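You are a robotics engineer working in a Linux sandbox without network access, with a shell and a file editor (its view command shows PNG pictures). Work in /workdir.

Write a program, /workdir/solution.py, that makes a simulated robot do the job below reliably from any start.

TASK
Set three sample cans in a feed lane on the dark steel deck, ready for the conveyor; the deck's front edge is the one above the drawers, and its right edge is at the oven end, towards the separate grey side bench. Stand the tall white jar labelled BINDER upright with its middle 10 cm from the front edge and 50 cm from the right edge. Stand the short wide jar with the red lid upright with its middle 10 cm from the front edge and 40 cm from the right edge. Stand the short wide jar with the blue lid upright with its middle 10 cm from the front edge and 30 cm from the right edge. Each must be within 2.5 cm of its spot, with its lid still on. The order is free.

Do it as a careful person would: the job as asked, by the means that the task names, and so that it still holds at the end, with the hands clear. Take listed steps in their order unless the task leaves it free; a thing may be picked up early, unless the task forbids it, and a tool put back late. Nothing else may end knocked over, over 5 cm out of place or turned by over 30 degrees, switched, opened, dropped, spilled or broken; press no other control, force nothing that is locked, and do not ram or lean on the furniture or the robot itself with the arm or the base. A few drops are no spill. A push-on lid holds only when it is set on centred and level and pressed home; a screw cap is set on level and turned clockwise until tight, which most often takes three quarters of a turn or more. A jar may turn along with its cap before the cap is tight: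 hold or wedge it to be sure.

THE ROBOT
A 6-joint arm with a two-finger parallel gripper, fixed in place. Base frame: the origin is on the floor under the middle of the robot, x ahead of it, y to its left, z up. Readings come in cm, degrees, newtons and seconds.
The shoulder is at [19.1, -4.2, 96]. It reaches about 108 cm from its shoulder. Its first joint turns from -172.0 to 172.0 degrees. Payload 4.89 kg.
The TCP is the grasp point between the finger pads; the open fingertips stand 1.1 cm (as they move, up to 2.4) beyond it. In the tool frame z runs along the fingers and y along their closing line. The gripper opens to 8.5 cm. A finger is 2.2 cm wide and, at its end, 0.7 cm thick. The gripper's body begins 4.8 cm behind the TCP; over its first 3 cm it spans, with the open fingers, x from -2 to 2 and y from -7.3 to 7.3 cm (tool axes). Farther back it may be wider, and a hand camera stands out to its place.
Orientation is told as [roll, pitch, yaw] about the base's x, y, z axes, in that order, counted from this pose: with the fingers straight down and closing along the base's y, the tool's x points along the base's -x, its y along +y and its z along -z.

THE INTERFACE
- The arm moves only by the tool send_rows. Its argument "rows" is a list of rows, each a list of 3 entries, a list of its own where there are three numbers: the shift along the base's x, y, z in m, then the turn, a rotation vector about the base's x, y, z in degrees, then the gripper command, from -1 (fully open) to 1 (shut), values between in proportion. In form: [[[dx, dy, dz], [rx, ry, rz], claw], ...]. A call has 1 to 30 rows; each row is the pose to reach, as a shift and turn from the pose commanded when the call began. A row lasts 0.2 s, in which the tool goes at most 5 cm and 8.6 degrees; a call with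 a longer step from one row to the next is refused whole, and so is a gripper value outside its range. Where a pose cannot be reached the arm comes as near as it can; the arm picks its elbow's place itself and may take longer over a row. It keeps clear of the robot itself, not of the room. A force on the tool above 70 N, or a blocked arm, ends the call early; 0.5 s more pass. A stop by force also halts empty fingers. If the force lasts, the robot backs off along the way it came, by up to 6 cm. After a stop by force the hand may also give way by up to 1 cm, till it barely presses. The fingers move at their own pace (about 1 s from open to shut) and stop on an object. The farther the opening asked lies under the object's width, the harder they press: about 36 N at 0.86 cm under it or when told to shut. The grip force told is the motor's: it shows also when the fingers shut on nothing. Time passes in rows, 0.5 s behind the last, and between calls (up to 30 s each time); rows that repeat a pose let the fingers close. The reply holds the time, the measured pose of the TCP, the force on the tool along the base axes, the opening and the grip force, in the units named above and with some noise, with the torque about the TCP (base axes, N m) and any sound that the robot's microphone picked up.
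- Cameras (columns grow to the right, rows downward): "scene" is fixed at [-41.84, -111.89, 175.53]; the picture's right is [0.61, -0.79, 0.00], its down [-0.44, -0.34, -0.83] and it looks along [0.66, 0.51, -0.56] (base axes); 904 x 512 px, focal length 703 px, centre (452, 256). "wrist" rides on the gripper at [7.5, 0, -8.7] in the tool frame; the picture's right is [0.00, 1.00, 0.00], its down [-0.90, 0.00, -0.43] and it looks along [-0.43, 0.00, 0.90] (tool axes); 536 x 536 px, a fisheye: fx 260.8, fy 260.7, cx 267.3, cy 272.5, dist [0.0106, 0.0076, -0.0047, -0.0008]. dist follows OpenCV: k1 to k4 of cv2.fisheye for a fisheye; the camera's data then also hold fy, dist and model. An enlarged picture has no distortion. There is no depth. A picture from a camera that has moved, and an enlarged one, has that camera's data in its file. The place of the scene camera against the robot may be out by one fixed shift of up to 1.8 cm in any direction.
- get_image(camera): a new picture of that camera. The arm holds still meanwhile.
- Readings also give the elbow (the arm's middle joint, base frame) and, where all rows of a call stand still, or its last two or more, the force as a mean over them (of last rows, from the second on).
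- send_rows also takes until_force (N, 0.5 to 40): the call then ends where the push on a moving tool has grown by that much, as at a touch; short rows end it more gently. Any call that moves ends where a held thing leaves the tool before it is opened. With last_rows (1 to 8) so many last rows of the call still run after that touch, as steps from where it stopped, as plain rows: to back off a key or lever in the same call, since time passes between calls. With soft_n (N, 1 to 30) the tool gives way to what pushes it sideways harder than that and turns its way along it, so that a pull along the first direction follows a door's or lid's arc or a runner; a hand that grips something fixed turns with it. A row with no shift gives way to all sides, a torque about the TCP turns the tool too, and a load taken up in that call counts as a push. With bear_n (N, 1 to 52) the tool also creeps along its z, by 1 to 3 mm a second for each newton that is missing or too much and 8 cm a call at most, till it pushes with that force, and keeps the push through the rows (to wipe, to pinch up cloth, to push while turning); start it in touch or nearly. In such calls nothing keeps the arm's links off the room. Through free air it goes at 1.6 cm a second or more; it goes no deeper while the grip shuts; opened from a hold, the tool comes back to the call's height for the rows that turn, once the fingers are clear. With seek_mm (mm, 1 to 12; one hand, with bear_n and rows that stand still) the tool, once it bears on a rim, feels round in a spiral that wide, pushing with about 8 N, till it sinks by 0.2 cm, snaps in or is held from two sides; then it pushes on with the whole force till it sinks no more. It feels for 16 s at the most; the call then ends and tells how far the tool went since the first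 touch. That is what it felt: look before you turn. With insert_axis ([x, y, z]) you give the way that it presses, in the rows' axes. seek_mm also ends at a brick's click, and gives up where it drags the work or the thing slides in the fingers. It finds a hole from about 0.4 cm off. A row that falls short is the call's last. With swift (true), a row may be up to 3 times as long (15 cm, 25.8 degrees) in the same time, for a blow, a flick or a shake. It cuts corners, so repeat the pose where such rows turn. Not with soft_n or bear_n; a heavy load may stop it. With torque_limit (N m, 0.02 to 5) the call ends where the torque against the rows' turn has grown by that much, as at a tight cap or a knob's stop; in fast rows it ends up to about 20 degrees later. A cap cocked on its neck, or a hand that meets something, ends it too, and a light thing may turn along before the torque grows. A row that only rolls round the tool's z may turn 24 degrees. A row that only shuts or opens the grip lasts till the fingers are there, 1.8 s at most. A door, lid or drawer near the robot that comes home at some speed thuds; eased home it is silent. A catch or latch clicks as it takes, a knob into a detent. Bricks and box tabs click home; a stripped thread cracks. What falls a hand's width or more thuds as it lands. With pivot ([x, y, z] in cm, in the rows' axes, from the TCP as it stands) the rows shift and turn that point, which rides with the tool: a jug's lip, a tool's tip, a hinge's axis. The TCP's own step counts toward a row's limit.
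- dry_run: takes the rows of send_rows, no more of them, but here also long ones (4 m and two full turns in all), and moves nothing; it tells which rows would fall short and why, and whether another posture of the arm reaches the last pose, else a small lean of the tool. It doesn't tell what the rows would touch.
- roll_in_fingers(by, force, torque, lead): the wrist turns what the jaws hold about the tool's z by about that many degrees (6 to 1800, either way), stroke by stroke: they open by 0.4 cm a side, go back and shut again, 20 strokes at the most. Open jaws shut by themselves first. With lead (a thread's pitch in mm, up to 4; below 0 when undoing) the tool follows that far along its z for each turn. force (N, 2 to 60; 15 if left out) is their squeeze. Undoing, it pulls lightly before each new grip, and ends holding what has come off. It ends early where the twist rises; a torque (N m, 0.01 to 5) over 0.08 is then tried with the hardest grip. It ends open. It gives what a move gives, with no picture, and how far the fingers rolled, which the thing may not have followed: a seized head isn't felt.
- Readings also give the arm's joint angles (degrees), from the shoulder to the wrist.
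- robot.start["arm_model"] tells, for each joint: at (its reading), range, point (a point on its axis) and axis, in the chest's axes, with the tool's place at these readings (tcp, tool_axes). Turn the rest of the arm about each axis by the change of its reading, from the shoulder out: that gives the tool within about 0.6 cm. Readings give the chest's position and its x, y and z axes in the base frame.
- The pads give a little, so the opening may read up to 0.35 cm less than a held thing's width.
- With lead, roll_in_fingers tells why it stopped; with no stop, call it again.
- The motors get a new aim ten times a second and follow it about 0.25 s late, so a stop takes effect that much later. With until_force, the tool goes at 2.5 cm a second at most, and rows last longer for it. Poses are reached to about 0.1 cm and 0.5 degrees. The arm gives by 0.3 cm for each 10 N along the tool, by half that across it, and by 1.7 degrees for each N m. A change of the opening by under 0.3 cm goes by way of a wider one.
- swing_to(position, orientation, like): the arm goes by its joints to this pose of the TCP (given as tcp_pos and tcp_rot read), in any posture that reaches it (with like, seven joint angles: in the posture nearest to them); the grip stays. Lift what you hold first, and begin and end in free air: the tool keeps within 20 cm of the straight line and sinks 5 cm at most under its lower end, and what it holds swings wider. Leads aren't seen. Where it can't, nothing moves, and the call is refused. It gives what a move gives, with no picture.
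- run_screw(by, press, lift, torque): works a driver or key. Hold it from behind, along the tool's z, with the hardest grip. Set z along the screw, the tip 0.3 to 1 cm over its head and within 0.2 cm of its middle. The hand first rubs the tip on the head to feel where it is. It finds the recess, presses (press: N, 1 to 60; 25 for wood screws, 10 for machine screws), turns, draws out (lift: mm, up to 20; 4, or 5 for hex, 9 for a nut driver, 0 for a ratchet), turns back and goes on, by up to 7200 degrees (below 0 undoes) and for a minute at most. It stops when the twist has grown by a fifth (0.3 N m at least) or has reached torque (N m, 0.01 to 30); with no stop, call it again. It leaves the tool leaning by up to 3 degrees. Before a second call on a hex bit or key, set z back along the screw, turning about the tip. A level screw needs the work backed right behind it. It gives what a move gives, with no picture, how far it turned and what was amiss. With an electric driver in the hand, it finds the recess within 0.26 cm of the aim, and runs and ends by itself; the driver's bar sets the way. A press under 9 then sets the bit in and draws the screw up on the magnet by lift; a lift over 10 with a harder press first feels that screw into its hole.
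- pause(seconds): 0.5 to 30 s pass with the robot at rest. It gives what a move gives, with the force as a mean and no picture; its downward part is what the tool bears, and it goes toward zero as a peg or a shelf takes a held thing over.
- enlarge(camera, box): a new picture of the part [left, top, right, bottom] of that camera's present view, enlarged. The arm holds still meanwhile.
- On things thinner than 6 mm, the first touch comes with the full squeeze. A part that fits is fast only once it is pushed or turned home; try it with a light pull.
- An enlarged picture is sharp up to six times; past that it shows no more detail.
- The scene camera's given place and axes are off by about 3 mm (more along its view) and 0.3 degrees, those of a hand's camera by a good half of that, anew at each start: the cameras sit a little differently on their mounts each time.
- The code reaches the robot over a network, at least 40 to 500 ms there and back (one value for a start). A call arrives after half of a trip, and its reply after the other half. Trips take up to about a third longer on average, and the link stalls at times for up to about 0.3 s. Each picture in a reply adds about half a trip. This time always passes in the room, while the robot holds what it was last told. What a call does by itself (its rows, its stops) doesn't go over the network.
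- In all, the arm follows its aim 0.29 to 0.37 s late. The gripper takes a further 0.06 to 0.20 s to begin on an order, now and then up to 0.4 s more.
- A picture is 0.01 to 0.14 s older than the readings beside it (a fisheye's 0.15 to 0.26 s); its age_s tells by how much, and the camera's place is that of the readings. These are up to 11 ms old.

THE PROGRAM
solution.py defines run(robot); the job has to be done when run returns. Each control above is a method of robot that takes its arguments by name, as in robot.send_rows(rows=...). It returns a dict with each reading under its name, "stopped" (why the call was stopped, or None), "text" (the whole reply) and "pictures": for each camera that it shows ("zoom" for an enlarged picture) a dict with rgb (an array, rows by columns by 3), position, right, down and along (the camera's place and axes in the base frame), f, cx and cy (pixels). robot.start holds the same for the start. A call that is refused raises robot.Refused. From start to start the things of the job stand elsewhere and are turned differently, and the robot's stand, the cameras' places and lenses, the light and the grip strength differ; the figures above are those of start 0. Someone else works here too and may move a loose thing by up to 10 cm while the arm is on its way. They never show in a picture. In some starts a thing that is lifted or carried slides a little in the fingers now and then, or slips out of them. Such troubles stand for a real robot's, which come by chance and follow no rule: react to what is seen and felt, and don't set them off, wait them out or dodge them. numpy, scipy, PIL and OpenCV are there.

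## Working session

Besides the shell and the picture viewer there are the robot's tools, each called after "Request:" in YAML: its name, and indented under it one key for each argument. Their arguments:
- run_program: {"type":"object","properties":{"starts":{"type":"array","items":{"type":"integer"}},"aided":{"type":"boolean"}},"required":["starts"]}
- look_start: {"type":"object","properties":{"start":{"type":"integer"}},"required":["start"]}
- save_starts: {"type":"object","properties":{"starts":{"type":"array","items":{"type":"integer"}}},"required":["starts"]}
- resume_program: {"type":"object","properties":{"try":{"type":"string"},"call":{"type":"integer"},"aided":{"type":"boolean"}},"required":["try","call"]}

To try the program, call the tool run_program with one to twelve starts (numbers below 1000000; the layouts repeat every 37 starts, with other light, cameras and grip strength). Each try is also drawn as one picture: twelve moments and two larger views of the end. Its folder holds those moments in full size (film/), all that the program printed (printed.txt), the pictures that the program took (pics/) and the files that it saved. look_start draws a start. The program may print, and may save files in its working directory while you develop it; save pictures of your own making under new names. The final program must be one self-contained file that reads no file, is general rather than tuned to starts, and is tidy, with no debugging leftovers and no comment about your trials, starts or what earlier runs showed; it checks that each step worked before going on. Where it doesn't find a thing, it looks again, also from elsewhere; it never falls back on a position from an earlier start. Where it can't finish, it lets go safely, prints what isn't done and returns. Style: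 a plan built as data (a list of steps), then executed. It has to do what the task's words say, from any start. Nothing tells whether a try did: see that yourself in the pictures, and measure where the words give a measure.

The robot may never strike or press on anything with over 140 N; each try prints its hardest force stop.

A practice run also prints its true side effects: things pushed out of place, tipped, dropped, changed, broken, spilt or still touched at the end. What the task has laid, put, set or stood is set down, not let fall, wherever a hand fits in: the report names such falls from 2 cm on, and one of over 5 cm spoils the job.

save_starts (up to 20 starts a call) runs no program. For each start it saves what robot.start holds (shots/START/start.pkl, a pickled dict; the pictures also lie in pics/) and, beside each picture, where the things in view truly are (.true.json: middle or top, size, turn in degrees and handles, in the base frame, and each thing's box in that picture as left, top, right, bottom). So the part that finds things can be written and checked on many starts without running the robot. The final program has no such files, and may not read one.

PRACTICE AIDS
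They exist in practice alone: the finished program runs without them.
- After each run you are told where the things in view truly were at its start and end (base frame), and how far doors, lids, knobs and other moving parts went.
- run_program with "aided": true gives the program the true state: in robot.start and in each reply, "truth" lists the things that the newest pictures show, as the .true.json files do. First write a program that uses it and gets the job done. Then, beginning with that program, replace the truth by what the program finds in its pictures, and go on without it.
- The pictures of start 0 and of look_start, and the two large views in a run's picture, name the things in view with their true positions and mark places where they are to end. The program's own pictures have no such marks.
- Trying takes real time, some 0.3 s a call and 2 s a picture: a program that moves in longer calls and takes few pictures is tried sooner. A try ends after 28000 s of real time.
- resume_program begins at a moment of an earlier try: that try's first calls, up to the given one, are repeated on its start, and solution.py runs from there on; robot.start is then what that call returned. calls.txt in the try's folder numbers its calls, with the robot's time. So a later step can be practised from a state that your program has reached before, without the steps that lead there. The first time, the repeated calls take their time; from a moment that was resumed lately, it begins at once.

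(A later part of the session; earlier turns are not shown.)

```bash
cd /workdir; cmp solution.py dev/final_v1.py && echo same; ls runs | tail -15; cat runs/024_start510003/calls.txt; cat runs/024_start510003/printed.txt; ls runs/024_start510003 runs/024_start510003/pics
```

```text
same
022_start3021
023_start3000
023_start3021
024_start510000
024_start510001
024_start510002
024_start510003
024_start510004
024_start510005
024_start510006
024_start510007
024_start510008
024_start510009
024_start510010
024_start510011
1 3.4 s send_rows
2 3.5 s get_image
3 6.7 s send_rows
4 6.8 s get_image
5 7.2 s enlarge
6 9.6 s send_rows
7 9.7 s get_image
8 10.3 s enlarge
9 14.7 s send_rows
10 14.8 s get_image
11 17.5 s send_rows
12 17.6 s get_image
13 20.8 s send_rows
14 22.4 s send_rows
15 22.5 s get_image
16 25.2 s send_rows
17 25.3 s get_image
18 29.0 s send_rows
19 31.4 s send_rows
20 34.0 s send_rows
21 39.4 s send_rows
22 44.6 s send_rows
23 46.5 s send_rows
24 48.9 s send_rows
25 52.3 s send_rows
26 52.4 s get_image
27 56.0 s send_rows
28 56.1 s get_image
29 58.5 s send_rows
30 58.7 s get_image
31 62.1 s send_rows
32 64.2 s send_rows
33 64.3 s get_image
34 67.2 s send_rows
35 67.4 s get_image
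36 71.1 s send_rows
37 73.1 s send_rows
38 75.7 s send_rows
39 80.8 s send_rows
40 86.0 s send_rows
41 87.8 s send_rows
42 90.2 s send_rows
43 93.6 s send_rows
44 93.7 s get_image
45 99.7 s send_rows
46 99.8 s get_image
47 103.9 s send_rows
48 104.0 s get_image
49 108.2 s send_rows
50 109.7 s send_rows
51 109.8 s get_image
52 112.8 s send_rows
53 113.0 s get_image
54 117.0 s send_rows
55 119.0 s send_rows
56 121.8 s send_rows
57 124.2 s send_rows
58 126.6 s send_rows
59 128.8 s send_rows
60 128.9 s get_image
61 133.2 s send_rows
62 134.6 s send_rows
63 134.7 s get_image
64 137.7 s send_rows
65 137.8 s get_image
66 141.7 s send_rows
67 143.7 s send_rows
68 146.3 s send_rows
69 150.6 s send_rows
70 154.8 s send_rows
71 160.0 s send_rows
72 161.8 s send_rows
73 164.2 s send_rows
74 167.6 s send_rows
75 167.7 s get_image
76 170.0 s send_rows
77 170.2 s get_image
The jar with the blue lid stands on its spot.
The jar with the red lid stands on its spot.
The BINDER jar stands on its spot.
runs/024_start510003:
calls.txt
film
film.png
pics
printed.txt
solution.py

runs/024_start510003/pics:
000_scene.json
000_scene.png
000_wrist.json
000_wrist.png
002_wrist.json
002_wrist.png
005_wrist.json
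005_wrist.png
006_zoom.json
006_zoom.png
008_wrist.json
008_wrist.png
009_zoom.json
009_zoom.png
012_wrist.json
012_wrist.png
014_wrist.json
014_wrist.png
018_wrist.json
018_wrist.png
020_wrist.json
020_wrist.png
034_wrist.json
034_wrist.png
036_wrist.json
036_wrist.png
039_wrist.json
039_wrist.png
043_wrist.json
043_wrist.png
045_wrist.json
045_wrist.png
058_wrist.json
058_wrist.png
061_wrist.json
061_wrist.png
063_wrist.json
063_wrist.png
067_wrist.json
067_wrist.png
069_wrist.json
069_wrist.png
078_wrist.json
078_wrist.png
082_wrist.json
082_wrist.png
084_wrist.json
084_wrist.png
097_wrist.json
097_wrist.png
100_wrist.json
100_wrist.png
```

```bash
cd /workdir; sed -n 1,330p solution.py
```

```text
"""Stand three sample jars in a feed lane on the deck.

The hand camera measures the deck's front and right edges and finds each jar by
fitting its outline. Lengths are in cm, angles in degrees, forces in newtons.
"""
from contextlib import suppress
from dataclasses import dataclass
from itertools import combinations

import cv2
import numpy as np
from scipy.ndimage import distance_transform_edt, gaussian_filter1d, map_coordinates
from scipy.spatial.transform import Rotation

UP = np.array([0.0, 0.0, 1.0])

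# The bench. Places on it are given from its front edge and from its right edge.
DECK_Z = 80.0
FIXTURES = (((46, 150.5), (68, 200)), ((38, 0), (120, 50)))    # corners of the dosing station and of the oven
PANEL = ((28, 108), (46, 150))                                 # corners of the control panel, with its red buttons
PASSAGE = ((60, 92), (28, 76))                                 # from the back to the front, past the tall things
SPARE_PLACE = (16, 72)                                         # bare deck, for a jar that has to wait or be turned


@dataclass(frozen=True)
class Grip:
    height: float        # of the TCP over the jar's foot
    width: float         # of the jar there
    opening: float       # of the fingers as they close in
    leans: tuple         # of the fingers from straight down; more lean reaches farther
    cost: float = 0.0


@dataclass(frozen=True)
class Jar:
    name: str
    colour: str          # the colour it is recognised by
    height: float
    radius: float        # at its widest
    parts: tuple         # the parts of that colour, each as (height, radius) rings
    grips: tuple


LID = (((5.2, 2.8), (6.5, 2.8)),)
BODY_AND_CAP = (((0.0, 2.8), (0.4, 3.0), (9.8, 3.0), (11.4, 2.3)), ((11.7, 2.55), (13.5, 2.55)))
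# A deep grip where there is room, a high and narrow one where the jar stands close to something.
SHORT_GRIPS = (Grip(4.4, 5.6, 7.4, (20, 30)), Grip(6.2, 5.6, 6.5, (20, 30), cost=4))
TALL_GRIPS = (Grip(9.8, 6.0, 7.8, (42, 50, 58)), Grip(13.0, 5.1, 5.9, (42, 50, 58), cost=4))
BLUE = Jar("jar with the blue lid", "blue", 6.5, 2.8, LID, SHORT_GRIPS)
RED = Jar("jar with the red lid", "red", 6.5, 2.8, LID, SHORT_GRIPS)
WHITE = Jar("BINDER jar", "white", 13.5, 3.0, BODY_AND_CAP, TALL_GRIPS)

# Each jar's spot, from the front edge and from the right edge. The farthest comes first,
# so that the leaning hand never has to reach over a jar that already stands in the lane.
SPOTS = {BLUE: (10, 30), RED: (10, 40), WHITE: (10, 50)}

PLAN = [
    ("measure_deck",),
    *[("stand_on_spot", jar) for jar in SPOTS],
    ("check_lane",),
]


class Trouble(Exception):
    """A step did not work out."""


# ---------------------------------------------------------------- geometry

def unit(v):
    return v / (np.linalg.norm(v, axis=-1, keepdims=True) + 1e-9)


def level(azimuth):
    """Horizontal unit vector(s) of that azimuth."""
    a = np.radians(azimuth)
    return np.stack([np.cos(a), np.sin(a), np.zeros_like(a)], -1)


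def azimuth_of(v):
    return np.degrees(np.arctan2(v[1], v[0]))


def nearest_turn(angle, to):
    """The angle, give or take full turns, that lies nearest to another."""
    return to + (angle - to + 180) % 360 - 180


def across(v):
    """Two unit vectors square to v and to each other."""
    first = unit(np.cross(v, np.eye(3)[np.argmin(np.abs(v))]))
    return first, np.cross(v, first)


def project(pic, points):
    """Pixels of base-frame points, for a pinhole or a fisheye picture."""
    d = np.asarray(points, float) - pic["position"]
    x, y, z = d @ pic["right"], d @ pic["down"], d @ pic["along"]
    if pic.get("model") == "fisheye":
        r = np.hypot(x, y) + 1e-9
        t = np.arctan2(r, z)
        scale = t * (1 + sum(k * t ** (2 * i + 2) for i, k in enumerate(pic["dist"]))) / r
        scale = np.where(t < 1.1, scale, 1e3)
    else:
        scale = 1 / np.maximum(z, 1e-3)
    return np.stack([pic["cx"] + pic["f"] * scale * x,
                     pic["cy"] + pic.get("fy", pic["f"]) * scale * y], -1)


def sample(image, pic, points):
    """Values of a float image at base-frame points; NaN outside the picture."""
    uv = np.clip(project(pic, points), -9, 9999).astype(np.float32)
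    flat = uv.reshape(-1, 2)
    rows = np.vstack([flat, np.zeros((-len(flat) % 128, 2), np.float32)]).reshape(-1, 128, 2)
    values = cv2.remap(image, rows, None, cv2.INTER_LINEAR, borderValue=(np.nan,) * 4)
    return values.reshape(-1, *image.shape[2:])[:len(flat)].reshape(uv.shape[:-1] + image.shape[2:])


def climb(score, start, steps, rounds=4):
    """Pattern search for the maximum of score, halving the steps each round."""
    best, steps = np.array(start, float), np.array(steps, float)
    value = score(best)
    for _ in range(rounds):
        for _ in range(12):
            trials = [best + sign * move for move in np.diag(steps) for sign in (1, -1)]
            values = [score(trial) for trial in trials]
            if max(values) <= value:
                break
            best, value = trials[int(np.argmax(values))], max(values)
        steps /= 2
    return best


# ---------------------------------------------------------------- finding the jars

@dataclass
class Sighting:
    middle: np.ndarray
    axis: np.ndarray     # from the foot to the lid
    score: float         # 1 for a perfect match of outline and colour

    @property
    def upright(self):
        return self.axis[2] > 0.9


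class JarView:
    """One picture, read for one jar; if lenient, a white jar may be in shade or against glare."""

    def __init__(self, pic, jar, lenient=False):
        self.pic, self.jar = pic, jar
        rgb = cv2.GaussianBlur(pic["rgb"].astype(np.float32), (0, 0), 0.6)
        r, g, b = rgb[..., 0], rgb[..., 1], rgb[..., 2]
        if jar.colour == "white":
            light = np.log(rgb.min(-1) + 10)
            full, shade = (0.25, 1.35) if lenient else (0.45, 0.85)
            self.contrast = light / full
            self.fill = np.clip((light - np.percentile(light, 99.7) + shade) / 0.4, 0, 1)
        else:
            lead, full = (r - np.maximum(g, b), 0.25) if jar.colour == "red" else (b - np.maximum(r, g), 0.2)
            self.contrast = np.maximum(lead / (r + g + b + 30) / full, 0)
            self.fill = np.minimum(self.contrast, 1)

    def outline(self, middle, axis):
        """Points round the coloured parts' silhouette, their outward normals, and inner points."""
        eye = self.pic["position"]
        distance = np.linalg.norm(middle - eye)
        ray = (middle - eye) / distance
        plane = np.array(across(ray))
        a = np.linspace(0, 2 * np.pi, 32, endpoint=False)
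        circle = np.c_[np.cos(a), np.sin(a)] @ np.array(across(axis))
        hulls = []
        for part in self.jar.parts:
            d = np.vstack([middle + (h - self.jar.height / 2) * axis + r * circle for h, r in part]) - eye
            flat = d @ plane.T * (distance / np.maximum(d @ ray, 0.5))[:, None]
            hulls.append(cv2.convexHull(flat.astype(np.float32))[:, 0])
        rim, normals, inner = [], [], []
        for hull in hulls:
            edges = np.roll(hull, -1, 0) - hull
            lengths = np.linalg.norm(edges, axis=1)
            ends = np.cumsum(lengths)
            along = np.linspace(0, ends[-1], max(int(ends[-1] / 0.4), 8), endpoint=False)
            i = np.searchsorted(ends, along, side="right")
            points = hull[i] + edges[i] * (1 - (ends[i] - along) / lengths[i])[:, None]
            outward = unit(edges[i][:, ::-1] * [1, -1])
            free = np.ones(len(points), bool)
            for other in (h for h in hulls if h is not hull):
                free &= [cv2.pointPolygonTest(other, p, True) < -0.25 for p in (points + 0.4 * outward).tolist()]
            rim.append(points[free])
            normals.append(outward[free])
            inner += [share * points + (1 - share) * points.mean(0) for share in (0.3, 0.7)]
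        return (middle + np.vstack(rim) @ plane, np.vstack(normals) @ plane,
                middle + np.vstack(inner) @ plane)

    def match(self, middle, axis, band):
        """How well the picture shows the jar so; the outline may be off by less than band."""
        rim, normals, inner = self.outline(middle, axis)
        offsets = band * np.array([-1, -0.6, -0.2, 0.2, 0.6, 1])[:, None, None]
        values = sample(self.contrast, self.pic, rim + offsets * normals)
        steps = np.clip(np.nan_to_num(values[:3] - values[:2:-1]), 0, 1)
        fill = np.nan_to_num(sample(self.fill, self.pic, inner)).mean()
        return float(np.average(steps.mean(1), weights=[2, 2, 1]) * fill)

    def fit(self, middle, axis):
        """The best sighting near this guess; a lying jar may also be turned."""
        lying = axis[2] < 0.5
        free = 3 if lying else 2
        start, steps = [*middle[:2], azimuth_of(axis)][:free], np.array([0.8, 0.8, 12])[:free]

        def pose(p):
            return np.array([p[0], p[1], middle[2]]), level(p[2]) if lying else UP

        pixel = np.linalg.norm(middle - self.pic["position"]) / self.pic["f"]
        fine = max(0.25, 3 * pixel)
        rough = climb(lambda p: self.match(*pose(p), max(1.0, fine)), start, steps, 2)
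        best = climb(lambda p: self.match(*pose(p), fine), rough, steps / 4, 3)
        return Sighting(*pose(best), self.match(*pose(best), fine))

    def rough_scores(self, middles, axis):
        """Colour on the jar less colour beside it, for many places at once."""
        heights = [h for part in self.jar.parts for h, _ in part]
        count = int(np.ptp(heights) / 2) + 1
        stations = min(heights) + np.ptp(heights) * (np.arange(count) + 0.5) / count
        centres = middles[:, None] + (stations - self.jar.height / 2)[:, None] * axis
        side = self.jar.radius * unit(np.cross(axis, middles - self.pic["position"]))[:, None]
        on, left, right = (
            np.mean([np.nan_to_num(sample(self.fill, self.pic, centres + k * side), nan=unseen)
                     for k in shares], (0, 2))
            for shares, unseen in (((-0.65, 0, 0.65), 0), ((-1.4,), 1), ((1.4,), 1)))
        return on - 0.4 * (left + right)

    def search(self, places, lying=False, tries=8):
        """The best sighting of the jar standing (or lying) at one of the (x, y) places."""
        z = DECK_Z + (self.jar.radius if lying else self.jar.height / 2)
        axes = level(np.arange(0, 360, 20.0)) if lying else np.array([UP])
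        middles = np.c_[places, np.full(len(places), z)]
        scores = np.array([self.rough_scores(middles, axis) for axis in axes])
        best = Sighting(middles[0], UP, 0.0)
        for _ in range(tries):
            a, i = np.unravel_index(np.argmax(scores), scores.shape)
            if scores[a, i] < 0.2:
                break
            best = max(best, self.fit(middles[i], axes[a]), key=lambda s: s.score)
            scores[np.ix_(axes @ axes[a] > 0.7, np.linalg.norm(places - places[i], axis=1) < 2.5)] = 0
        return self.body_behind_lid(best) if lying and self.jar.parts is LID else best

    def body_behind_lid(self, seen):
        """A lid on edge looks alike either way round: the clear body lies on the side with more detail."""
        light = cv2.GaussianBlur(np.log(self.pic["rgb"].astype(np.float32).mean(-1) + 10), (0, 0), 1)
        detail = np.hypot(*np.gradient(light))
        lid = np.mean([h for h, _ in LID[0]]) - self.jar.height / 2
        flipped = Sighting(seen.middle + 2 * lid * seen.axis, -seen.axis, seen.score)

        def detail_on_body(guess):
            points = guess.middle + grid((-1.2, 0), (2, 2.4), 0.2) @ np.array([guess.axis, np.cross(UP, guess.axis)])
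            return np.nan_to_num(sample(detail, self.pic, points)).mean()

        return max(seen, flipped, key=detail_on_body)


def grid(centre, half, step=1.0):
    """(x, y) places in a rectangle round centre."""
    half = np.broadcast_to(half, 2)
    axes = [c + np.arange(-h, h + step / 2, step) for c, h in zip(centre, half)]
    return np.stack(np.meshgrid(*axes), -1).reshape(-1, 2)


# ---------------------------------------------------------------- finding the deck

@dataclass
class Deck:
    corner: np.ndarray   # where the front and right edges meet
    inward: np.ndarray   # square to the front edge

    @property
    def leftward(self):
        return np.cross(UP, self.inward)

    def point(self, from_front, from_right, height=0.0):
        return self.corner + from_front * self.inward + from_right * self.leftward + height * UP

    def distances(self, points):
        """From the front edge and from the right edge."""
        return (points[..., :2] - self.corner[:2]) @ np.array([self.inward[:2], self.leftward[:2]]).T

    def gap(self, points, corners):
        """How far the points lie outside the rectangle with these corners."""
        places = self.distances(points)
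        return np.linalg.norm(places - np.clip(places, *corners), axis=-1)

    def places(self, from_front, from_right):
        """A grid of (x, y) places over these ranges of distance from the two edges."""
        spans = np.array([from_front, from_right], float)
        cells = grid(spans.mean(1), np.ptp(spans, axis=1) / 2)
        return (self.corner + cells @ np.array([self.inward, self.leftward]))[:, :2]


def first_edge(pic, start, outward, width, reach, blur):
    """Going over the deck from start, the first sharp, straight step across the way; or None."""
    step = blur / 3
    distances = np.arange(0, reach, step)
    lanes = np.linspace(-width / 2, width / 2, 25)
    points = start + lanes[:, None, None] * np.cross(UP, outward) + distances[:, None] * outward
    light = sample(np.log(pic["rgb"].astype(np.float32) + 10), pic, points)
    fine, broad = (gaussian_filter1d(light, sigma, axis=1, order=1) for sigma in (3, 9))
    sharpness = np.nan_to_num(np.linalg.norm(np.median(fine - broad, axis=0), axis=-1))
    over = np.flatnonzero(sharpness > 0.008)
    if len(over) == 0:
        return None
    near = slice(over[0], over[0] + 16)
    slope = np.nan_to_num(np.linalg.norm(np.median(fine, axis=0), axis=-1))
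    return start + distances[near][np.argmax(slope[near])] * outward


def straight_run(points, least):
    """The largest set of points on one line that runs roughly along y; None if under least."""
    best = []
    for a, b in combinations(points, 2):
        direction = unit(b - a)
        if abs(direction[1]) > 0.97:
            on_line = [p for p in points if abs(np.cross(p - a, direction)[2]) < 0.5]
            best = max(best, on_line, key=len)
    return np.array(best) if len(best) >= least else None


def front_edge_points(pic):
    """Points of the front edge, from a picture taken over the deck's front strip."""
    x, y, _ = pic["position"]
    found = (first_edge(pic, np.array([x + 2, y - ahead, DECK_Z]), level(180), 7, 30, 0.3)
             for ahead in range(0, 36, 5))
```

```bash
cd /workdir; sed -n 330,920p solution.py
```

```text
             for ahead in range(0, 36, 5))
    return [p for p in found if p is not None]


def right_edge_point(pic, start, inward, reach):
    """A point of the right edge, going along the deck from a start on its front edge; or None."""
    rightward = np.cross(inward, UP)
    found = [first_edge(pic, start + d * inward, rightward, 4, reach, 0.15) for d in (4, 6.5, 9, 11.5, 14)]
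    found = np.array([p for p in found if p is not None])
    if len(found) < 3:
        return None
    offsets = found @ rightward
    agreeing = found[np.abs(offsets - np.median(offsets)) < 0.6]
    return agreeing.mean(0) if len(agreeing) >= 3 else None


# ---------------------------------------------------------------- the arm

FINGERS_DOWN = np.diag([-1.0, 1.0, -1.0])
FULL_OPENING = 8.5
TRAVEL_Z = DECK_Z + 24   # the empty hand is over everything loose from here up


@dataclass
class Pose:
    """A hand pose with a level closing line: the fingers lean from straight down towards azimuth."""
    position: np.ndarray
    azimuth: float
    lean: float

    @property
    def axes(self):
        turn = Rotation.from_euler("yz", [-self.lean, self.azimuth], degrees=True)
        return turn.as_matrix() @ FINGERS_DOWN

    def shifted(self, shift):
        return Pose(self.position + shift, self.azimuth, self.lean)

    def backed(self, distance):
        return self.shifted(-distance * self.axes[:, 2])

    def at_height(self, z):
        return self.shifted((z - self.position[2]) * UP)

    def as_array(self):
        return np.r_[self.position, self.azimuth, self.lean]


class Arm:
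    def __init__(self, robot):
        self.robot = robot
        self.reading = robot.start
        self.claw = -1.0
        model = robot.start["arm_model"]
        base, shoulder, _, elbow, wrist1, wrist2, wrist3 = np.array(model["point"], float)
        hinge, _, _, _, wrist2_axis, wrist3_axis = np.array(model["axis"], float)[1:]
        self.base = base + robot.start["chest position"]
        self.side_offset = (wrist2 - base) @ hinge
        self.span = sum(np.linalg.norm(np.cross(link, hinge)) for link in (elbow - shoulder, wrist1 - elbow))
        self.wrist_offset = abs((wrist3 - wrist2) @ wrist2_axis)
        self.hand_length = abs((model["tcp"] - wrist2) @ wrist3_axis)

    @property
    def position(self):
        return np.array(self.reading["tcp_pos"], float)

    @property
    def axes(self):
        return Rotation.from_euler("xyz", self.reading["tcp_rot"], degrees=True).as_matrix() @ FINGERS_DOWN

    @property
    def pose(self):
        closing, fingers = self.axes[:, 1], self.axes[:, 2]
        azimuth = nearest_turn(azimuth_of(closing) - 90, self.bearing(self.position))
        return Pose(self.position, azimuth, np.degrees(np.arctan2(fingers @ level(azimuth), -fingers[2])))

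    @property
    def opening(self):
        return self.reading["gripper_width"]

    def bearing(self, point):
        """The azimuth of a point, seen from the arm's first axis."""
        return azimuth_of(point - self.base)

    def reaches(self, pose):
        fingers = pose.axes[:, 2]
        wrist = pose.position - self.hand_length * fingers - self.base
        radius = np.hypot(*wrist[:2])
        if radius < 24:
            return False
        heading = azimuth_of(wrist) - np.degrees(np.arcsin(self.side_offset / radius))
        hinge = level(heading + 90)
        forearm_end = wrist - self.wrist_offset * unit(np.cross(fingers, hinge))
        return np.linalg.norm(np.cross(forearm_end, hinge)) < self.span - 0.25 and abs(pose.azimuth - heading) < 160

    def move(self, *poses, speed=20.0, touch=None):
        """Go through the poses, easing in and out; False if the move was stopped or fell short."""
        self.straighten()
        knots = np.array([p.as_array() for p in (self.pose, *poses)])
        legs = np.diff(knots, axis=0)
        rows = np.maximum(np.linalg.norm(legs[:, :3], axis=1) / (0.2 * speed),
                          np.linalg.norm(legs[:, 3:], axis=1) / 7)
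        marks = np.r_[0, np.cumsum(rows + 1e-6)]
        count = int(np.ceil(marks[-1])) + (0 if touch else 2)
        pace = np.ones(count) if touch else np.minimum(np.minimum(np.arange(count), np.arange(count)[::-1]) + 1, 3)
        progress = np.cumsum(pace) / pace.sum() * marks[-1]
        track = np.array([np.interp(progress, marks, column) for column in knots.T]).T
        track = [Pose(row[:3], row[3], row[4]) for row in track]
        options = {"until_force": touch} if touch else {}
        for part in np.array_split(np.arange(count), -(-count // 30)):
            self.reading = self.robot.send_rows(rows=[self.row(track[i]) for i in part], **options)
            if self.reading["stopped"] or np.linalg.norm(track[part[-1]].position - self.position) > 1.5:
                return False
        return True

    def straighten(self):
        """Level the closing line, if a stop has left the hand askew."""
        shift, turn, claw = self.row(self.pose)
        count = int(np.linalg.norm(turn) / 3.5)
        if count:
            turns = np.linspace(np.zeros(3), turn, count + 1)[1:].tolist()
            self.reading = self.robot.send_rows(rows=[[shift, part, claw] for part in turns])

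    def row(self, pose):
        turn = Rotation.from_matrix(pose.axes @ self.axes.T).as_rotvec(degrees=True)
        return [((pose.position - self.position) / 100).tolist(), turn.tolist(), self.claw]

    def travel(self, pose):
        """Take the empty hand up, over and down to a pose."""
        here = self.pose
        way = []
        if np.linalg.norm(pose.position[:2] - here.position[:2]) > 4 or abs(pose.azimuth - here.azimuth) > 15:
            way = [self.raised(p) for p in (here, pose) if p.position[2] < TRAVEL_Z]
        if not self.move(*way, pose):
            raise Trouble(f"the arm did not get through: {self.reading['stopped'] or 'it fell short'}")

    def raised(self, pose):
        """The pose at travelling height, drawn in as far as the arm's reach asks."""
        for back in range(0, 21, 2):
            high = pose.at_height(TRAVEL_Z).shifted(-back * level(self.bearing(pose.position)))
            if self.reaches(high):
                break
        return high

    def set_opening(self, width):
        self.claw = float(np.clip(1 - 2 * width / FULL_OPENING, -1, 1))
        self.reading = self.robot.send_rows(rows=[[[0, 0, 0], [0, 0, 0], self.claw]] * 3)

    def picture(self, camera="wrist"):
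        return self.robot.get_image(camera=camera)["pictures"][camera]

    def close_up(self, camera, pic, points):
        """An enlarged picture of the part of pic that shows these points."""
        height, width = pic["rgb"].shape[:2]
        uv = np.clip(project(pic, points), 0, [width, height])
        size = np.clip(np.ptp(uv, axis=0).max() + 16, 90, height)
        corner = np.clip((uv.min(0) + uv.max(0) - size) / 2, 0, [width - size, height - size])
        box = [int(v) for v in (*corner, *(corner + size))]
        return self.robot.enlarge(camera=camera, box=box)["pictures"]["zoom"]


# ---------------------------------------------------------------- room for the hand

def swept_points(pose, opening):
    """Points on the outside of the fingers and the hand camera, over the last of their way to pose."""
    flanks = ((1.9, 0.7), (0.5, 0.75), (-1.0, 0.9), (-2.0, 1.6), (-3.2, 2.6), (-4.8, 3.1), (-6.5, 3.1))
    fingers = [(x, side * (opening / 2 + out), z) for z, out in flanks for x in (-1.1, 0, 1.1) for side in (-1, 1)]
    camera = [(x, y, z) for x, z in ((6, -8), (8, -8.5), (10, -9.5)) for y in (-2, 0, 2)]
    points = np.vstack([np.array(fingers + camera) - back * UP for back in (0, 2.5, 5)])
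    return pose.position + points @ pose.axes.T


class Surroundings:
    """The bare deck round a jar: in each direction it ends at the first edge that a picture shows."""
    HALF, CELL = 16.0, 0.2

    def __init__(self, pic, jar, seen):
        self.centre = seen.middle[:2]
        size = round(2 * self.HALF / self.CELL) + 1
        cells = grid(self.centre, self.HALF, self.CELL).reshape(size, size, 2)
        floor = np.dstack([cells, np.full((size, size), DECK_Z)])
        light = np.nan_to_num(sample(np.log(pic["rgb"].astype(np.float32) + 10), pic, floor), nan=2.3)
        light = cv2.GaussianBlur(cv2.medianBlur(light, 5), (0, 0), 0.8)
        edges = np.hypot(*np.gradient(light, self.CELL, axis=(0, 1))).max(-1) > 0.33

        a = np.linspace(0, 2 * np.pi, 24, endpoint=False)
        ring = (jar.radius + 0.6) * np.c_[np.cos(a), np.sin(a)] @ np.array(across(seen.axis))
        solid = np.vstack([seen.middle + end * (jar.height / 2 + 0.5) * seen.axis + ring for end in (-1, 1)])
        own = np.zeros(pic["rgb"].shape[:2], np.float32)
        cv2.fillConvexPoly(own, cv2.convexHull(project(pic, solid).round().astype(np.int32)), 1)
        edges &= ~(sample(own, pic, floor) > 0.5)

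        offsets = cells - self.centre
        radius = np.linalg.norm(offsets, axis=-1)
        sector = (np.degrees(np.arctan2(offsets[..., 1], offsets[..., 0])) // 5).astype(int) % 72
        bare = np.full(72, np.inf)
        np.minimum.at(bare, sector[edges], radius[edges] + self.CELL)
        taken = radius >= bare[sector]
        self.distance = self.CELL * (distance_transform_edt(~taken) - distance_transform_edt(taken))

    def clearance(self, points):
        """How far the deck is bare round the places under these points; below zero over a thing."""
        index = (points[:, :2] - self.centre + self.HALF) / self.CELL
        return map_coordinates(self.distance, index.T[::-1], order=1, mode="nearest")

    def ways_out(self, azimuth, radius):
        """Level shifts, roughly towards azimuth; first those that keep the jar clearest of its neighbours."""
        def drawback(turn):
            track = self.centre + np.outer([2, 4, 6, 8], level(azimuth + turn)[:2])
            return abs(turn) / 100 - np.minimum(self.clearance(track), radius + 2.5).mean()

        return [8 * level(azimuth + turn) for turn in sorted(range(-50, 51, 10), key=drawback)]


# ---------------------------------------------------------------- the job

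SURE = 0.55              # match score from which a sighting counts
SURE_IF_LYING = 0.6      # more things look like a jar on its side
STILL_THERE = 0.42       # match score that confirms an earlier sighting
ON_SPOT = 1.3            # a jar seen farther than this from its spot is set again
CARRY_HEIGHT = 8.0       # of a jar's foot, over the loose things on the deck
STANDOFF = 10.0          # from where the hand closes in on a jar
WRIST_ROOM = 7.0         # between the hand's axis and a fixture
TIPPING_LEAN = -50       # a lying jar taken with this lean is upright a quarter turn later
ATTEMPTS = 8


@dataclass
class Hold:
    grip: Grip
    pose: Pose
    cost: float          # how awkward it is


class Job:
    def __init__(self, robot):
        self.arm = Arm(robot)
        self.deck = None
        self.known = {}          # the latest sighting of each jar
        self.done = set()
        self.held = None         # the grip on the jar in the hand
        self.reached_in = False  # whether the hand has been among the jars since the lane was checked

    # -- the deck

    def measure_deck(self):
        """Find the front edge, then the right edge; each must agree between two viewpoints."""
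        front = self.find_front_edge()
        right = []
        for inside, y, z, azimuth, lean in ((10, -62, 32, -88, 20), (8, -80, 40, -88, 25), (14, -72, 44, -95, 25),
                                            (4, -78, 34, -80, 25), (12, -84, 28, -90, 25)):
            self.arm.travel(Pose(np.array([front[:, 0].mean() + inside, y, DECK_Z + z]), azimuth, lean))
            pic = self.arm.picture()
            run = straight_run([*front, *front_edge_points(pic)], len(front) + 3)
            if run is None:
                continue
            front = run
            slope, x0 = np.polyfit(front[:, 1], front[:, 0], 1)
            inward = unit(np.array([1, -slope, 0]))
            near, far = (np.array([x0 + slope * v, v, DECK_Z]) for v in pic["position"][1] - np.array([22, 80]))
            zoom = self.arm.close_up("wrist", pic, [near, far, near + 17 * inward, far + 17 * inward])
            point = right_edge_point(zoom, near, inward, np.linalg.norm(far - near))
            if point is None:
                continue
            for earlier in right:
                if abs(np.cross(inward, point - earlier)[2]) < 1.0:
                    point = (2 * point + earlier) / 3
                    self.deck = Deck(point - ((point - near) @ inward) * inward, inward)
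                    return
            right.append(point)
        raise Trouble("the deck's right edge was not found")

    def find_front_edge(self):
        for x, y in ((42, -30), (48, -22), (36, -42)):
            self.arm.travel(Pose(np.array([x, y, DECK_Z + 32]), -45, 0))
            run = straight_run(front_edge_points(self.arm.picture()), 5)
            if run is not None:
                return run
        raise Trouble("the deck's front edge was not found")

    def spot(self, jar):
        return self.deck.point(*SPOTS[jar])

    def fits(self, pose):
        """Whether the arm reaches the pose, and can back off from it, clear of the fixtures."""
        spine = np.linspace(pose.position, pose.backed(self.arm.hand_length + STANDOFF).position, 15)
        return min(self.deck.gap(spine, corners).min() for corners in FIXTURES) > WRIST_ROOM and self.arm.reaches(pose)

    # -- looking for jars

    def viewpoint(self, from_front, from_right, height, turn, lean):
        position = self.deck.point(from_front, from_right, height)
        return Pose(position, self.arm.bearing(position) + turn, lean)

    def lane_view(self, turn=55):
        return self.viewpoint(4, 53, 25, turn, 12)

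    def viewpoints(self, jar):
        """Poses that between them show the deck, the likeliest for this jar first."""
        front = [self.viewpoint(21, 82, 28, -5, 8), self.lane_view(), self.viewpoint(22, 62, 30, -10, 10)]
        back = [self.viewpoint(56, 122, 33, 0, 36), self.viewpoint(56, 102, 33, 0, 36),
                self.viewpoint(56, 136, 33, 5, 36), self.viewpoint(36, 112, 34, 0, 5)]
        return back + front if jar is WHITE else front + back

    def sight(self, jar, pic, places):
        """The jar as the picture shows it at one of the places, standing or else lying; None if it is not there."""
        view = JarView(pic, jar)
        places = places[self.deck.gap(places, PANEL) > 2]
        for lying, least in ((False, SURE), (True, SURE_IF_LYING)):
            seen = view.search(places, lying)
            if seen.score >= least and self.deck.gap(seen.middle, PANEL) > 0:
                return seen
        return None

    def drift(self, jar, pic):
        """How far sideways the picture shows the jar from where it was last seen; None if it was moved."""
        before, view = self.known[jar], JarView(pic, jar, lenient=True)
        seen = max(view.fit(before.middle, before.axis),
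                   view.search(grid(before.middle[:2], 6), lying=not before.upright, tries=3), key=lambda s: s.score)
        shift = seen.middle - before.middle
        if seen.score < STILL_THERE or seen.axis @ before.axis < 0.96 or np.linalg.norm(shift) > 1.8:
            return None
        return shift - (shift @ before.axis) * before.axis

    def look_closely(self, jar, seen):
        """Look at the jar from nearby and above; gives the new sighting and the picture."""
        for lean, back in ((0, -4), (10, 0), (20, 4), (30, 8), (40, 12), (45, 16), (50, 20)):
            for turn in (0, 10, -10, 20, -20, 35, -35):
                azimuth = self.arm.bearing(seen.middle) + turn
                pose = Pose(seen.middle - back * level(azimuth), azimuth, lean).at_height(TRAVEL_Z + 2)
                if self.fits(pose):
                    self.arm.travel(pose)
                    pic = self.arm.picture()
                    return self.sight(jar, pic, grid(seen.middle[:2], 14)), pic
        return None, None

    def hints(self, jar):
        """Rough sightings of the jar: the latest one, then new ones from one viewpoint after another."""
        if jar in self.known:
            yield self.known.pop(jar)
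        places = self.deck.places((2, 112), (4, 165))
        for pose in self.viewpoints(jar):
            self.arm.travel(pose)
            yield self.sight(jar, self.arm.picture(), places)
        yield self.sight(jar, self.arm.picture("scene"), places)

    def find(self, jar):
        """Where the jar is now, and what stands round it."""
        for hint in self.hints(jar):
            if hint is not None:
                seen, pic = self.look_closely(jar, hint)
                if seen is not None:
                    self.known[jar] = seen
                    return seen, Surroundings(pic, jar, seen)
        raise Trouble(f"the {jar.name} was not found")

    # -- choosing how to hold a jar

    def crowding(self, jar, points):
        """How deep these points come into the room of the other jars."""
        depth = 0.0
        for other, seen in self.known.items():
            if other is not jar:
                along = (points - seen.middle) @ seen.axis
                aside = np.linalg.norm(np.cross(points - seen.middle, seen.axis), axis=1)
                gap = np.maximum(np.abs(along) - other.height / 2, aside - other.radius)
                depth = max(depth, 1.0 - gap.min())
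        return depth

    def holds(self, jar, grip, poses):
        """Holds for those of the (pose, cost) pairs from which the jar can be lifted."""
        return [Hold(grip, pose, cost + 20 * self.crowding(jar, swept_points(pose, grip.opening)))
                for pose, cost in poses if self.fits(pose) and self.fits(pose.shifted(CARRY_HEIGHT * UP))]

    def upright_holds(self, jar, foot, grip, leans):
        return self.holds(jar, grip, [
            (Pose(foot + grip.height * UP, self.arm.bearing(foot) + turn, lean),
             grip.cost + (turn / 45) ** 2 + 0.5 * rank)
            for rank, lean in enumerate(leans) for turn in range(-90, 91, 5)])

    def lying_holds(self, jar, seen):
        """One hold from which a lying jar can be tipped upright, and others that serve to turn it first."""
        grip = jar.grips[0]
        position = seen.middle + (grip.height - jar.height / 2) * seen.axis
        return self.holds(jar, grip, [
            (Pose(position, nearest_turn(azimuth_of(seen.axis) + flip, self.arm.bearing(position)), lean), cost)
            for flip, lean, cost in ((0, TIPPING_LEAN, 0), (0, 0, 5), (180, 0, 5), (0, 35, 7), (180, 35, 7))])

    def choose_hold(self, jar, seen, room, failed):
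        """The hold that keeps the hand clearest of what stands round the jar."""
        def drawback(hold):
            points = swept_points(hold.pose, hold.grip.opening)
            lowness = np.clip((DECK_Z + jar.height + 0.5 - points[:, 2]) / 2, 0, 1)
            overlap = np.max(lowness * np.clip(0.6 - room.clearance(points), 0, 2))
            repeats = sum(hold.grip is other.grip and hold.pose.axes[:, 2] @ other.pose.axes[:, 2] > 0.95
                          and abs(hold.pose.azimuth - other.pose.azimuth) < 12 for other in failed)
            return hold.cost + 10 * overlap + 8 * repeats

        if seen.upright:
            foot = seen.middle - jar.height / 2 * UP
            options = [hold for grip in jar.grips for hold in self.upright_holds(jar, foot, grip, grip.leans)]
        else:
            options = self.lying_holds(jar, seen)
        if not options:
            raise Trouble(f"the {jar.name} is out of reach")
        return min(options, key=drawback)

    def standing_pose(self, jar, foot, grip, lean):
        """The hand's pose when the jar that it holds stands on foot."""
        options = self.upright_holds(jar, foot, grip, [lean])
        if not options:
            raise Trouble(f"the place for the {jar.name} is out of reach")
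        return min(options, key=lambda hold: hold.cost).pose

    def destination(self, jar, seen, hold):
        """Where this hold takes the jar: to its spot, or lying to the spare place with its lid inward."""
        if seen.upright:
            return self.standing_pose(jar, self.spot(jar), hold.grip, hold.pose.lean)
        if hold.pose.lean == TIPPING_LEAN:
            return self.standing_pose(jar, self.spot(jar), hold.grip, TIPPING_LEAN + 90)
        azimuth = hold.pose.azimuth - azimuth_of(seen.axis) + azimuth_of(self.deck.inward)
        place = self.deck.point(*SPARE_PLACE, jar.radius)
        return Pose(place, nearest_turn(azimuth, self.arm.bearing(place)), hold.pose.lean)

    # -- picking and placing

    def holding(self):
        """Whether the shut fingers are still kept apart by a jar."""
        return self.held is not None and 3.5 < self.arm.opening < 6.6

    def close_in(self, jar, hold):
        """Bring the open fingers round the jar, looking again on the way; False if that fails."""
        self.arm.travel(hold.pose.backed(STANDOFF))
        self.arm.set_opening(hold.grip.opening)
        for stages in ((6.0,), (5.5, 0.0)):
            drift = self.drift(jar, self.arm.picture())
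            if drift is None or not self.arm.move(*map(hold.pose.shifted(drift).backed, stages), speed=2.5, touch=6):
                return False
        return True

    def withdraw(self):
        """Back the open hand off along its fingers."""
        here = self.arm.pose
        if here.position[2] < TRAVEL_Z - 4:
            self.arm.move(here.backed(STANDOFF), speed=10)

    def pick(self, jar, hold):
        """Take the jar; False if the hand stays empty, and then it is clear."""
        self.reached_in = True
        if self.close_in(jar, hold):
            self.arm.set_opening(0)
            if abs(self.arm.opening - hold.grip.width + 0.2) < 0.8:
                self.held = hold.grip
                return True
            self.arm.set_opening(hold.grip.opening)
        self.withdraw()
        return False

    def detour(self, jar, start, end):
        """Poses that take a carried jar behind the tall one, if that stands between start and end."""
        if jar is WHITE or WHITE not in self.known:
            return []
        tall = self.known[WHITE].middle
        gaps = np.linalg.norm((np.linspace(start.position, end.position) - tall)[:, :2], axis=1)
        if gaps.min() > min(9, gaps[0], gaps[-1]) - 0.5:
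            return []
        ahead = np.sign((end.position - start.position) @ self.deck.leftward) * self.deck.leftward
        return [Pose(tall + 11 * self.deck.inward + side * ahead, pose.azimuth, pose.lean).at_height(end.position[2])
                for pose, side in ((start, -9), (end, 9))]

    def carry(self, jar, room, target):
        """Lift the jar and take it over target; False if it was lost or stopped on the way."""
        lifted = self.arm.pose.shifted(CARRY_HEIGHT * UP)
        top = max(lifted.position[2], target.position[2] + CARRY_HEIGHT)
        way, over = [], target.at_height(top)
        from_front = self.deck.distances(lifted.position)[0]
        if from_front > 22:
            shifts = room.ways_out(azimuth_of(-self.deck.inward), jar.radius)
            way = [next(filter(self.fits, (lifted.shifted(shift).at_height(top) for shift in shifts)), lifted)]
            way += [self.viewpoint(*place, top - DECK_Z, 0, target.lean)
                    for place in PASSAGE if from_front > place[0] + 5]
        way += self.detour(jar, way[-1] if way else lifted, over)
        return (self.arm.move(lifted, speed=6) and self.holding()
                and self.arm.move(*way, over, speed=15) and self.holding())

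    def lower(self, z):
        """Go down until something bears the jar; gives how far over z the hand is then."""
        self.arm.move(self.arm.pose.at_height(z - 2.5), speed=2, touch=4)
        return self.arm.position[2] - z

    def let_go(self):
        self.arm.set_opening(self.held.width + 2.2)
        self.held = None
        self.withdraw()

    def set_down(self, jar, target):
        """Set the jar down, if it is still held: under the hand, or on the spare place if that is taken."""
        taken = self.holding() and self.lower(target.position[2]) > 4.5 and self.holding()
        if taken:
            spare = self.viewpoint(*SPARE_PLACE, target.position[2] - DECK_Z + CARRY_HEIGHT, 0, target.lean)
            lifted = self.arm.pose.at_height(spare.position[2] + 1)
            self.arm.move(lifted, *self.detour(jar, lifted, spare), spare, speed=10)
            self.lower(target.position[2])
        self.known[jar] = Sighting(self.arm.pose.at_height(DECK_Z + jar.height / 2).position, UP, 0)
        self.let_go()
        if taken:
            raise Trouble(f"something stands where the {jar.name} is to go")

    def make_safe(self):
        """Set down whatever is in the hand and bring the hand up."""
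        if self.holding():
            self.lower(DECK_Z + 3.5)
        if self.held is not None:
            self.let_go()
        self.arm.move(self.arm.raised(self.arm.pose), speed=10)

    # -- the steps

    def is_on_spot(self, jar, seen):
        return seen.upright and np.linalg.norm((seen.middle - self.spot(jar))[:2]) < ON_SPOT

    def inspect_lane(self, jars):
        """Look at the lane and note which of these jars stand on their spots."""
        self.done -= set(jars)
        for turn in (55, 30, 80):
            self.arm.travel(self.lane_view(turn))
            pic = self.arm.picture()
            for jar in jars:
                seen = self.sight(jar, pic, grid(self.spot(jar)[:2], 14))
                if seen is not None:
                    self.known[jar] = seen
                    jars = [other for other in jars if other is not jar]
                    if self.is_on_spot(jar, seen):
                        self.done.add(jar)
            if not jars:
                return

    def stand_on_spot(self, jar):
        """Bring the jar to its spot, starting over whenever it is moved, missed or lost on the way."""
        failed = []
        for _ in range(ATTEMPTS):
            seen, room = self.find(jar)
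            if self.is_on_spot(jar, seen):
                self.done.add(jar)
                return
            hold = self.choose_hold(jar, seen, room, failed)
            target = self.destination(jar, seen, hold)
            if not self.pick(jar, hold):
                failed.append(hold)
                continue
            arrived = self.carry(jar, room, target)
            if not arrived and self.holding():
                failed.append(hold)
            self.set_down(jar, target)
            if arrived and np.linalg.norm((target.position - self.spot(jar))[:2]) < ON_SPOT:
                self.inspect_lane([jar])
                if jar in self.done:
                    return
        raise Trouble(f"the {jar.name} could not be stood on its spot")

    def check_lane(self):
        """See that all jars still stand on their spots, and put right any that do not."""
        for _ in range(3):
            self.inspect_lane(list(SPOTS))
            self.reached_in = False
            for jar in SPOTS:
                if jar not in self.done:
                    self.attempt("stand_on_spot", jar)
            if not self.reached_in:
                return
        self.inspect_lane(list(SPOTS))

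    def attempt(self, step, *arguments):
        """Run one step; if it goes wrong, say so and leave the hand empty and clear."""
        try:
            getattr(self, step)(*arguments)
        except (Trouble, self.arm.robot.Refused) as trouble:
            print(f"{step}: {trouble}")
            with suppress(self.arm.robot.Refused):
                self.make_safe()


def run(robot):
    job = Job(robot)
    for step in PLAN:
        job.attempt(*step)
        if job.deck is None:
            break
    for jar in SPOTS:
        print(f"The {jar.name} {'stands' if jar in job.done else 'does NOT stand'} on its spot.")
```

View /workdir/runs/024_start510003/film.png

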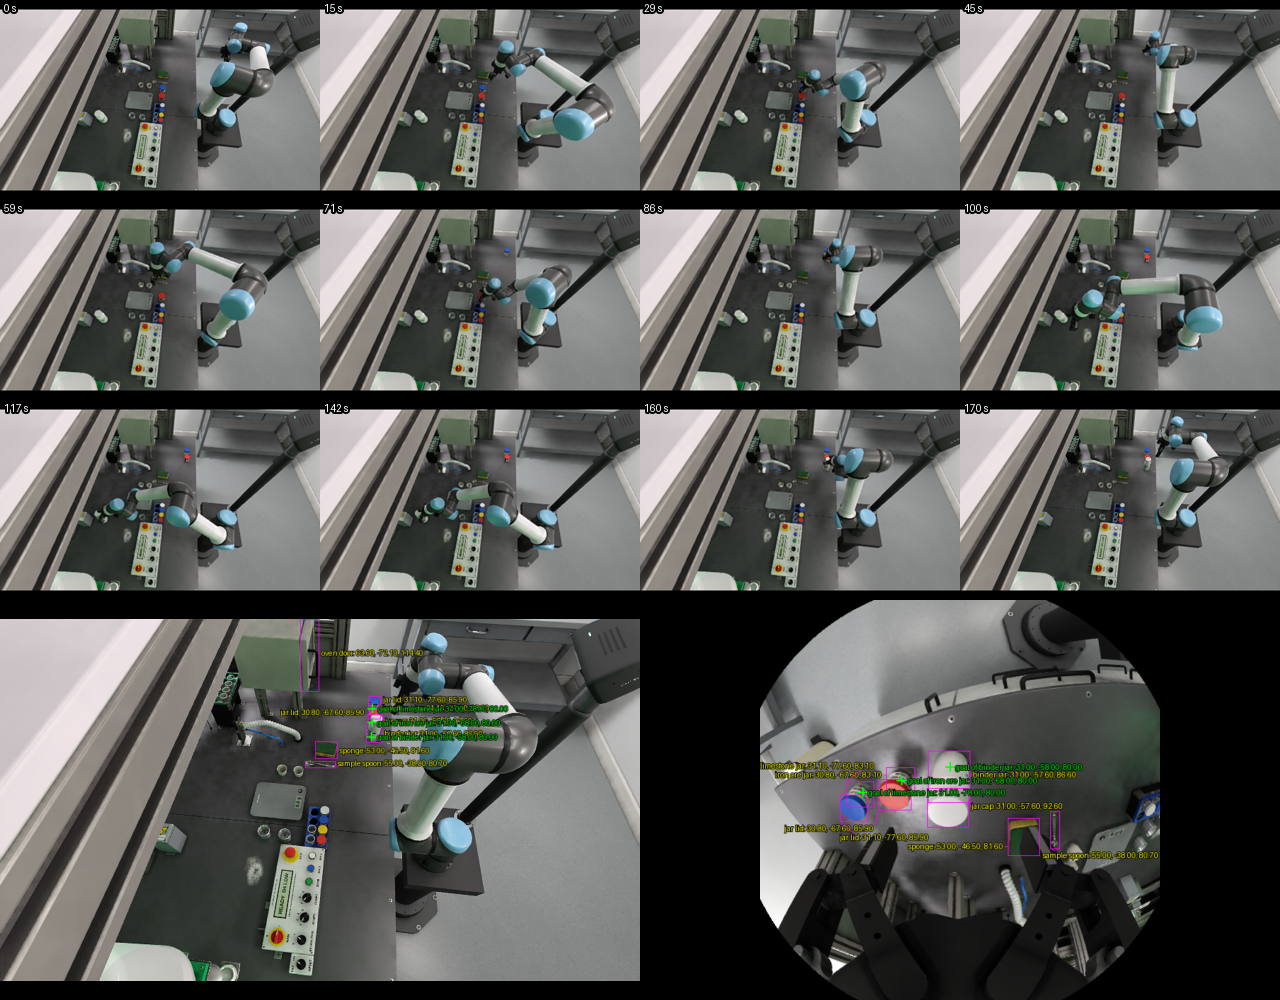

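```bash
cd /workdir; cat dev/mont.py; python3 - <<'E'
from PIL import Image, ImageDraw
d='runs/024_start510003/pics/'
n=['058','061','063','067','069','078','082','084']
W=Image.new('RGB',(536*4,536*2))
for i,k in enumerate(n):
    im=Image.open(d+k+'_wrist.png').convert('RGB'); ImageDraw.Draw(im).text((5,5),k,fill=(255,255,0))
    W.paste(im,(536*(i%4),536*(i//4)))
W.save('/tmp/m510003.png')
E
```

```text
import sys,cv2,numpy as np
def mont(files,out,cols=2,scale=1.0,labels=None):
    ims=[cv2.imread(f) if isinstance(f,str) else f for f in files]
    ims=[cv2.resize(i,None,fx=scale,fy=scale,interpolation=cv2.INTER_AREA if scale<1 else cv2.INTER_CUBIC) for i in ims]
    h=max(i.shape[0] for i in ims);w=max(i.shape[1] for i in ims)
    rows=(len(ims)+cols-1)//cols
    M=np.zeros((rows*h,cols*w,3),np.uint8)
    for k,i in enumerate(ims):
        r,c=divmod(k,cols);M[r*h:r*h+i.shape[0],c*w:c*w+i.shape[1]]=i
        if labels: cv2.putText(M,str(labels[k]),(c*w+5,r*h+22),0,0.7,(0,255,255),2)
    cv2.imwrite(out,M)
```

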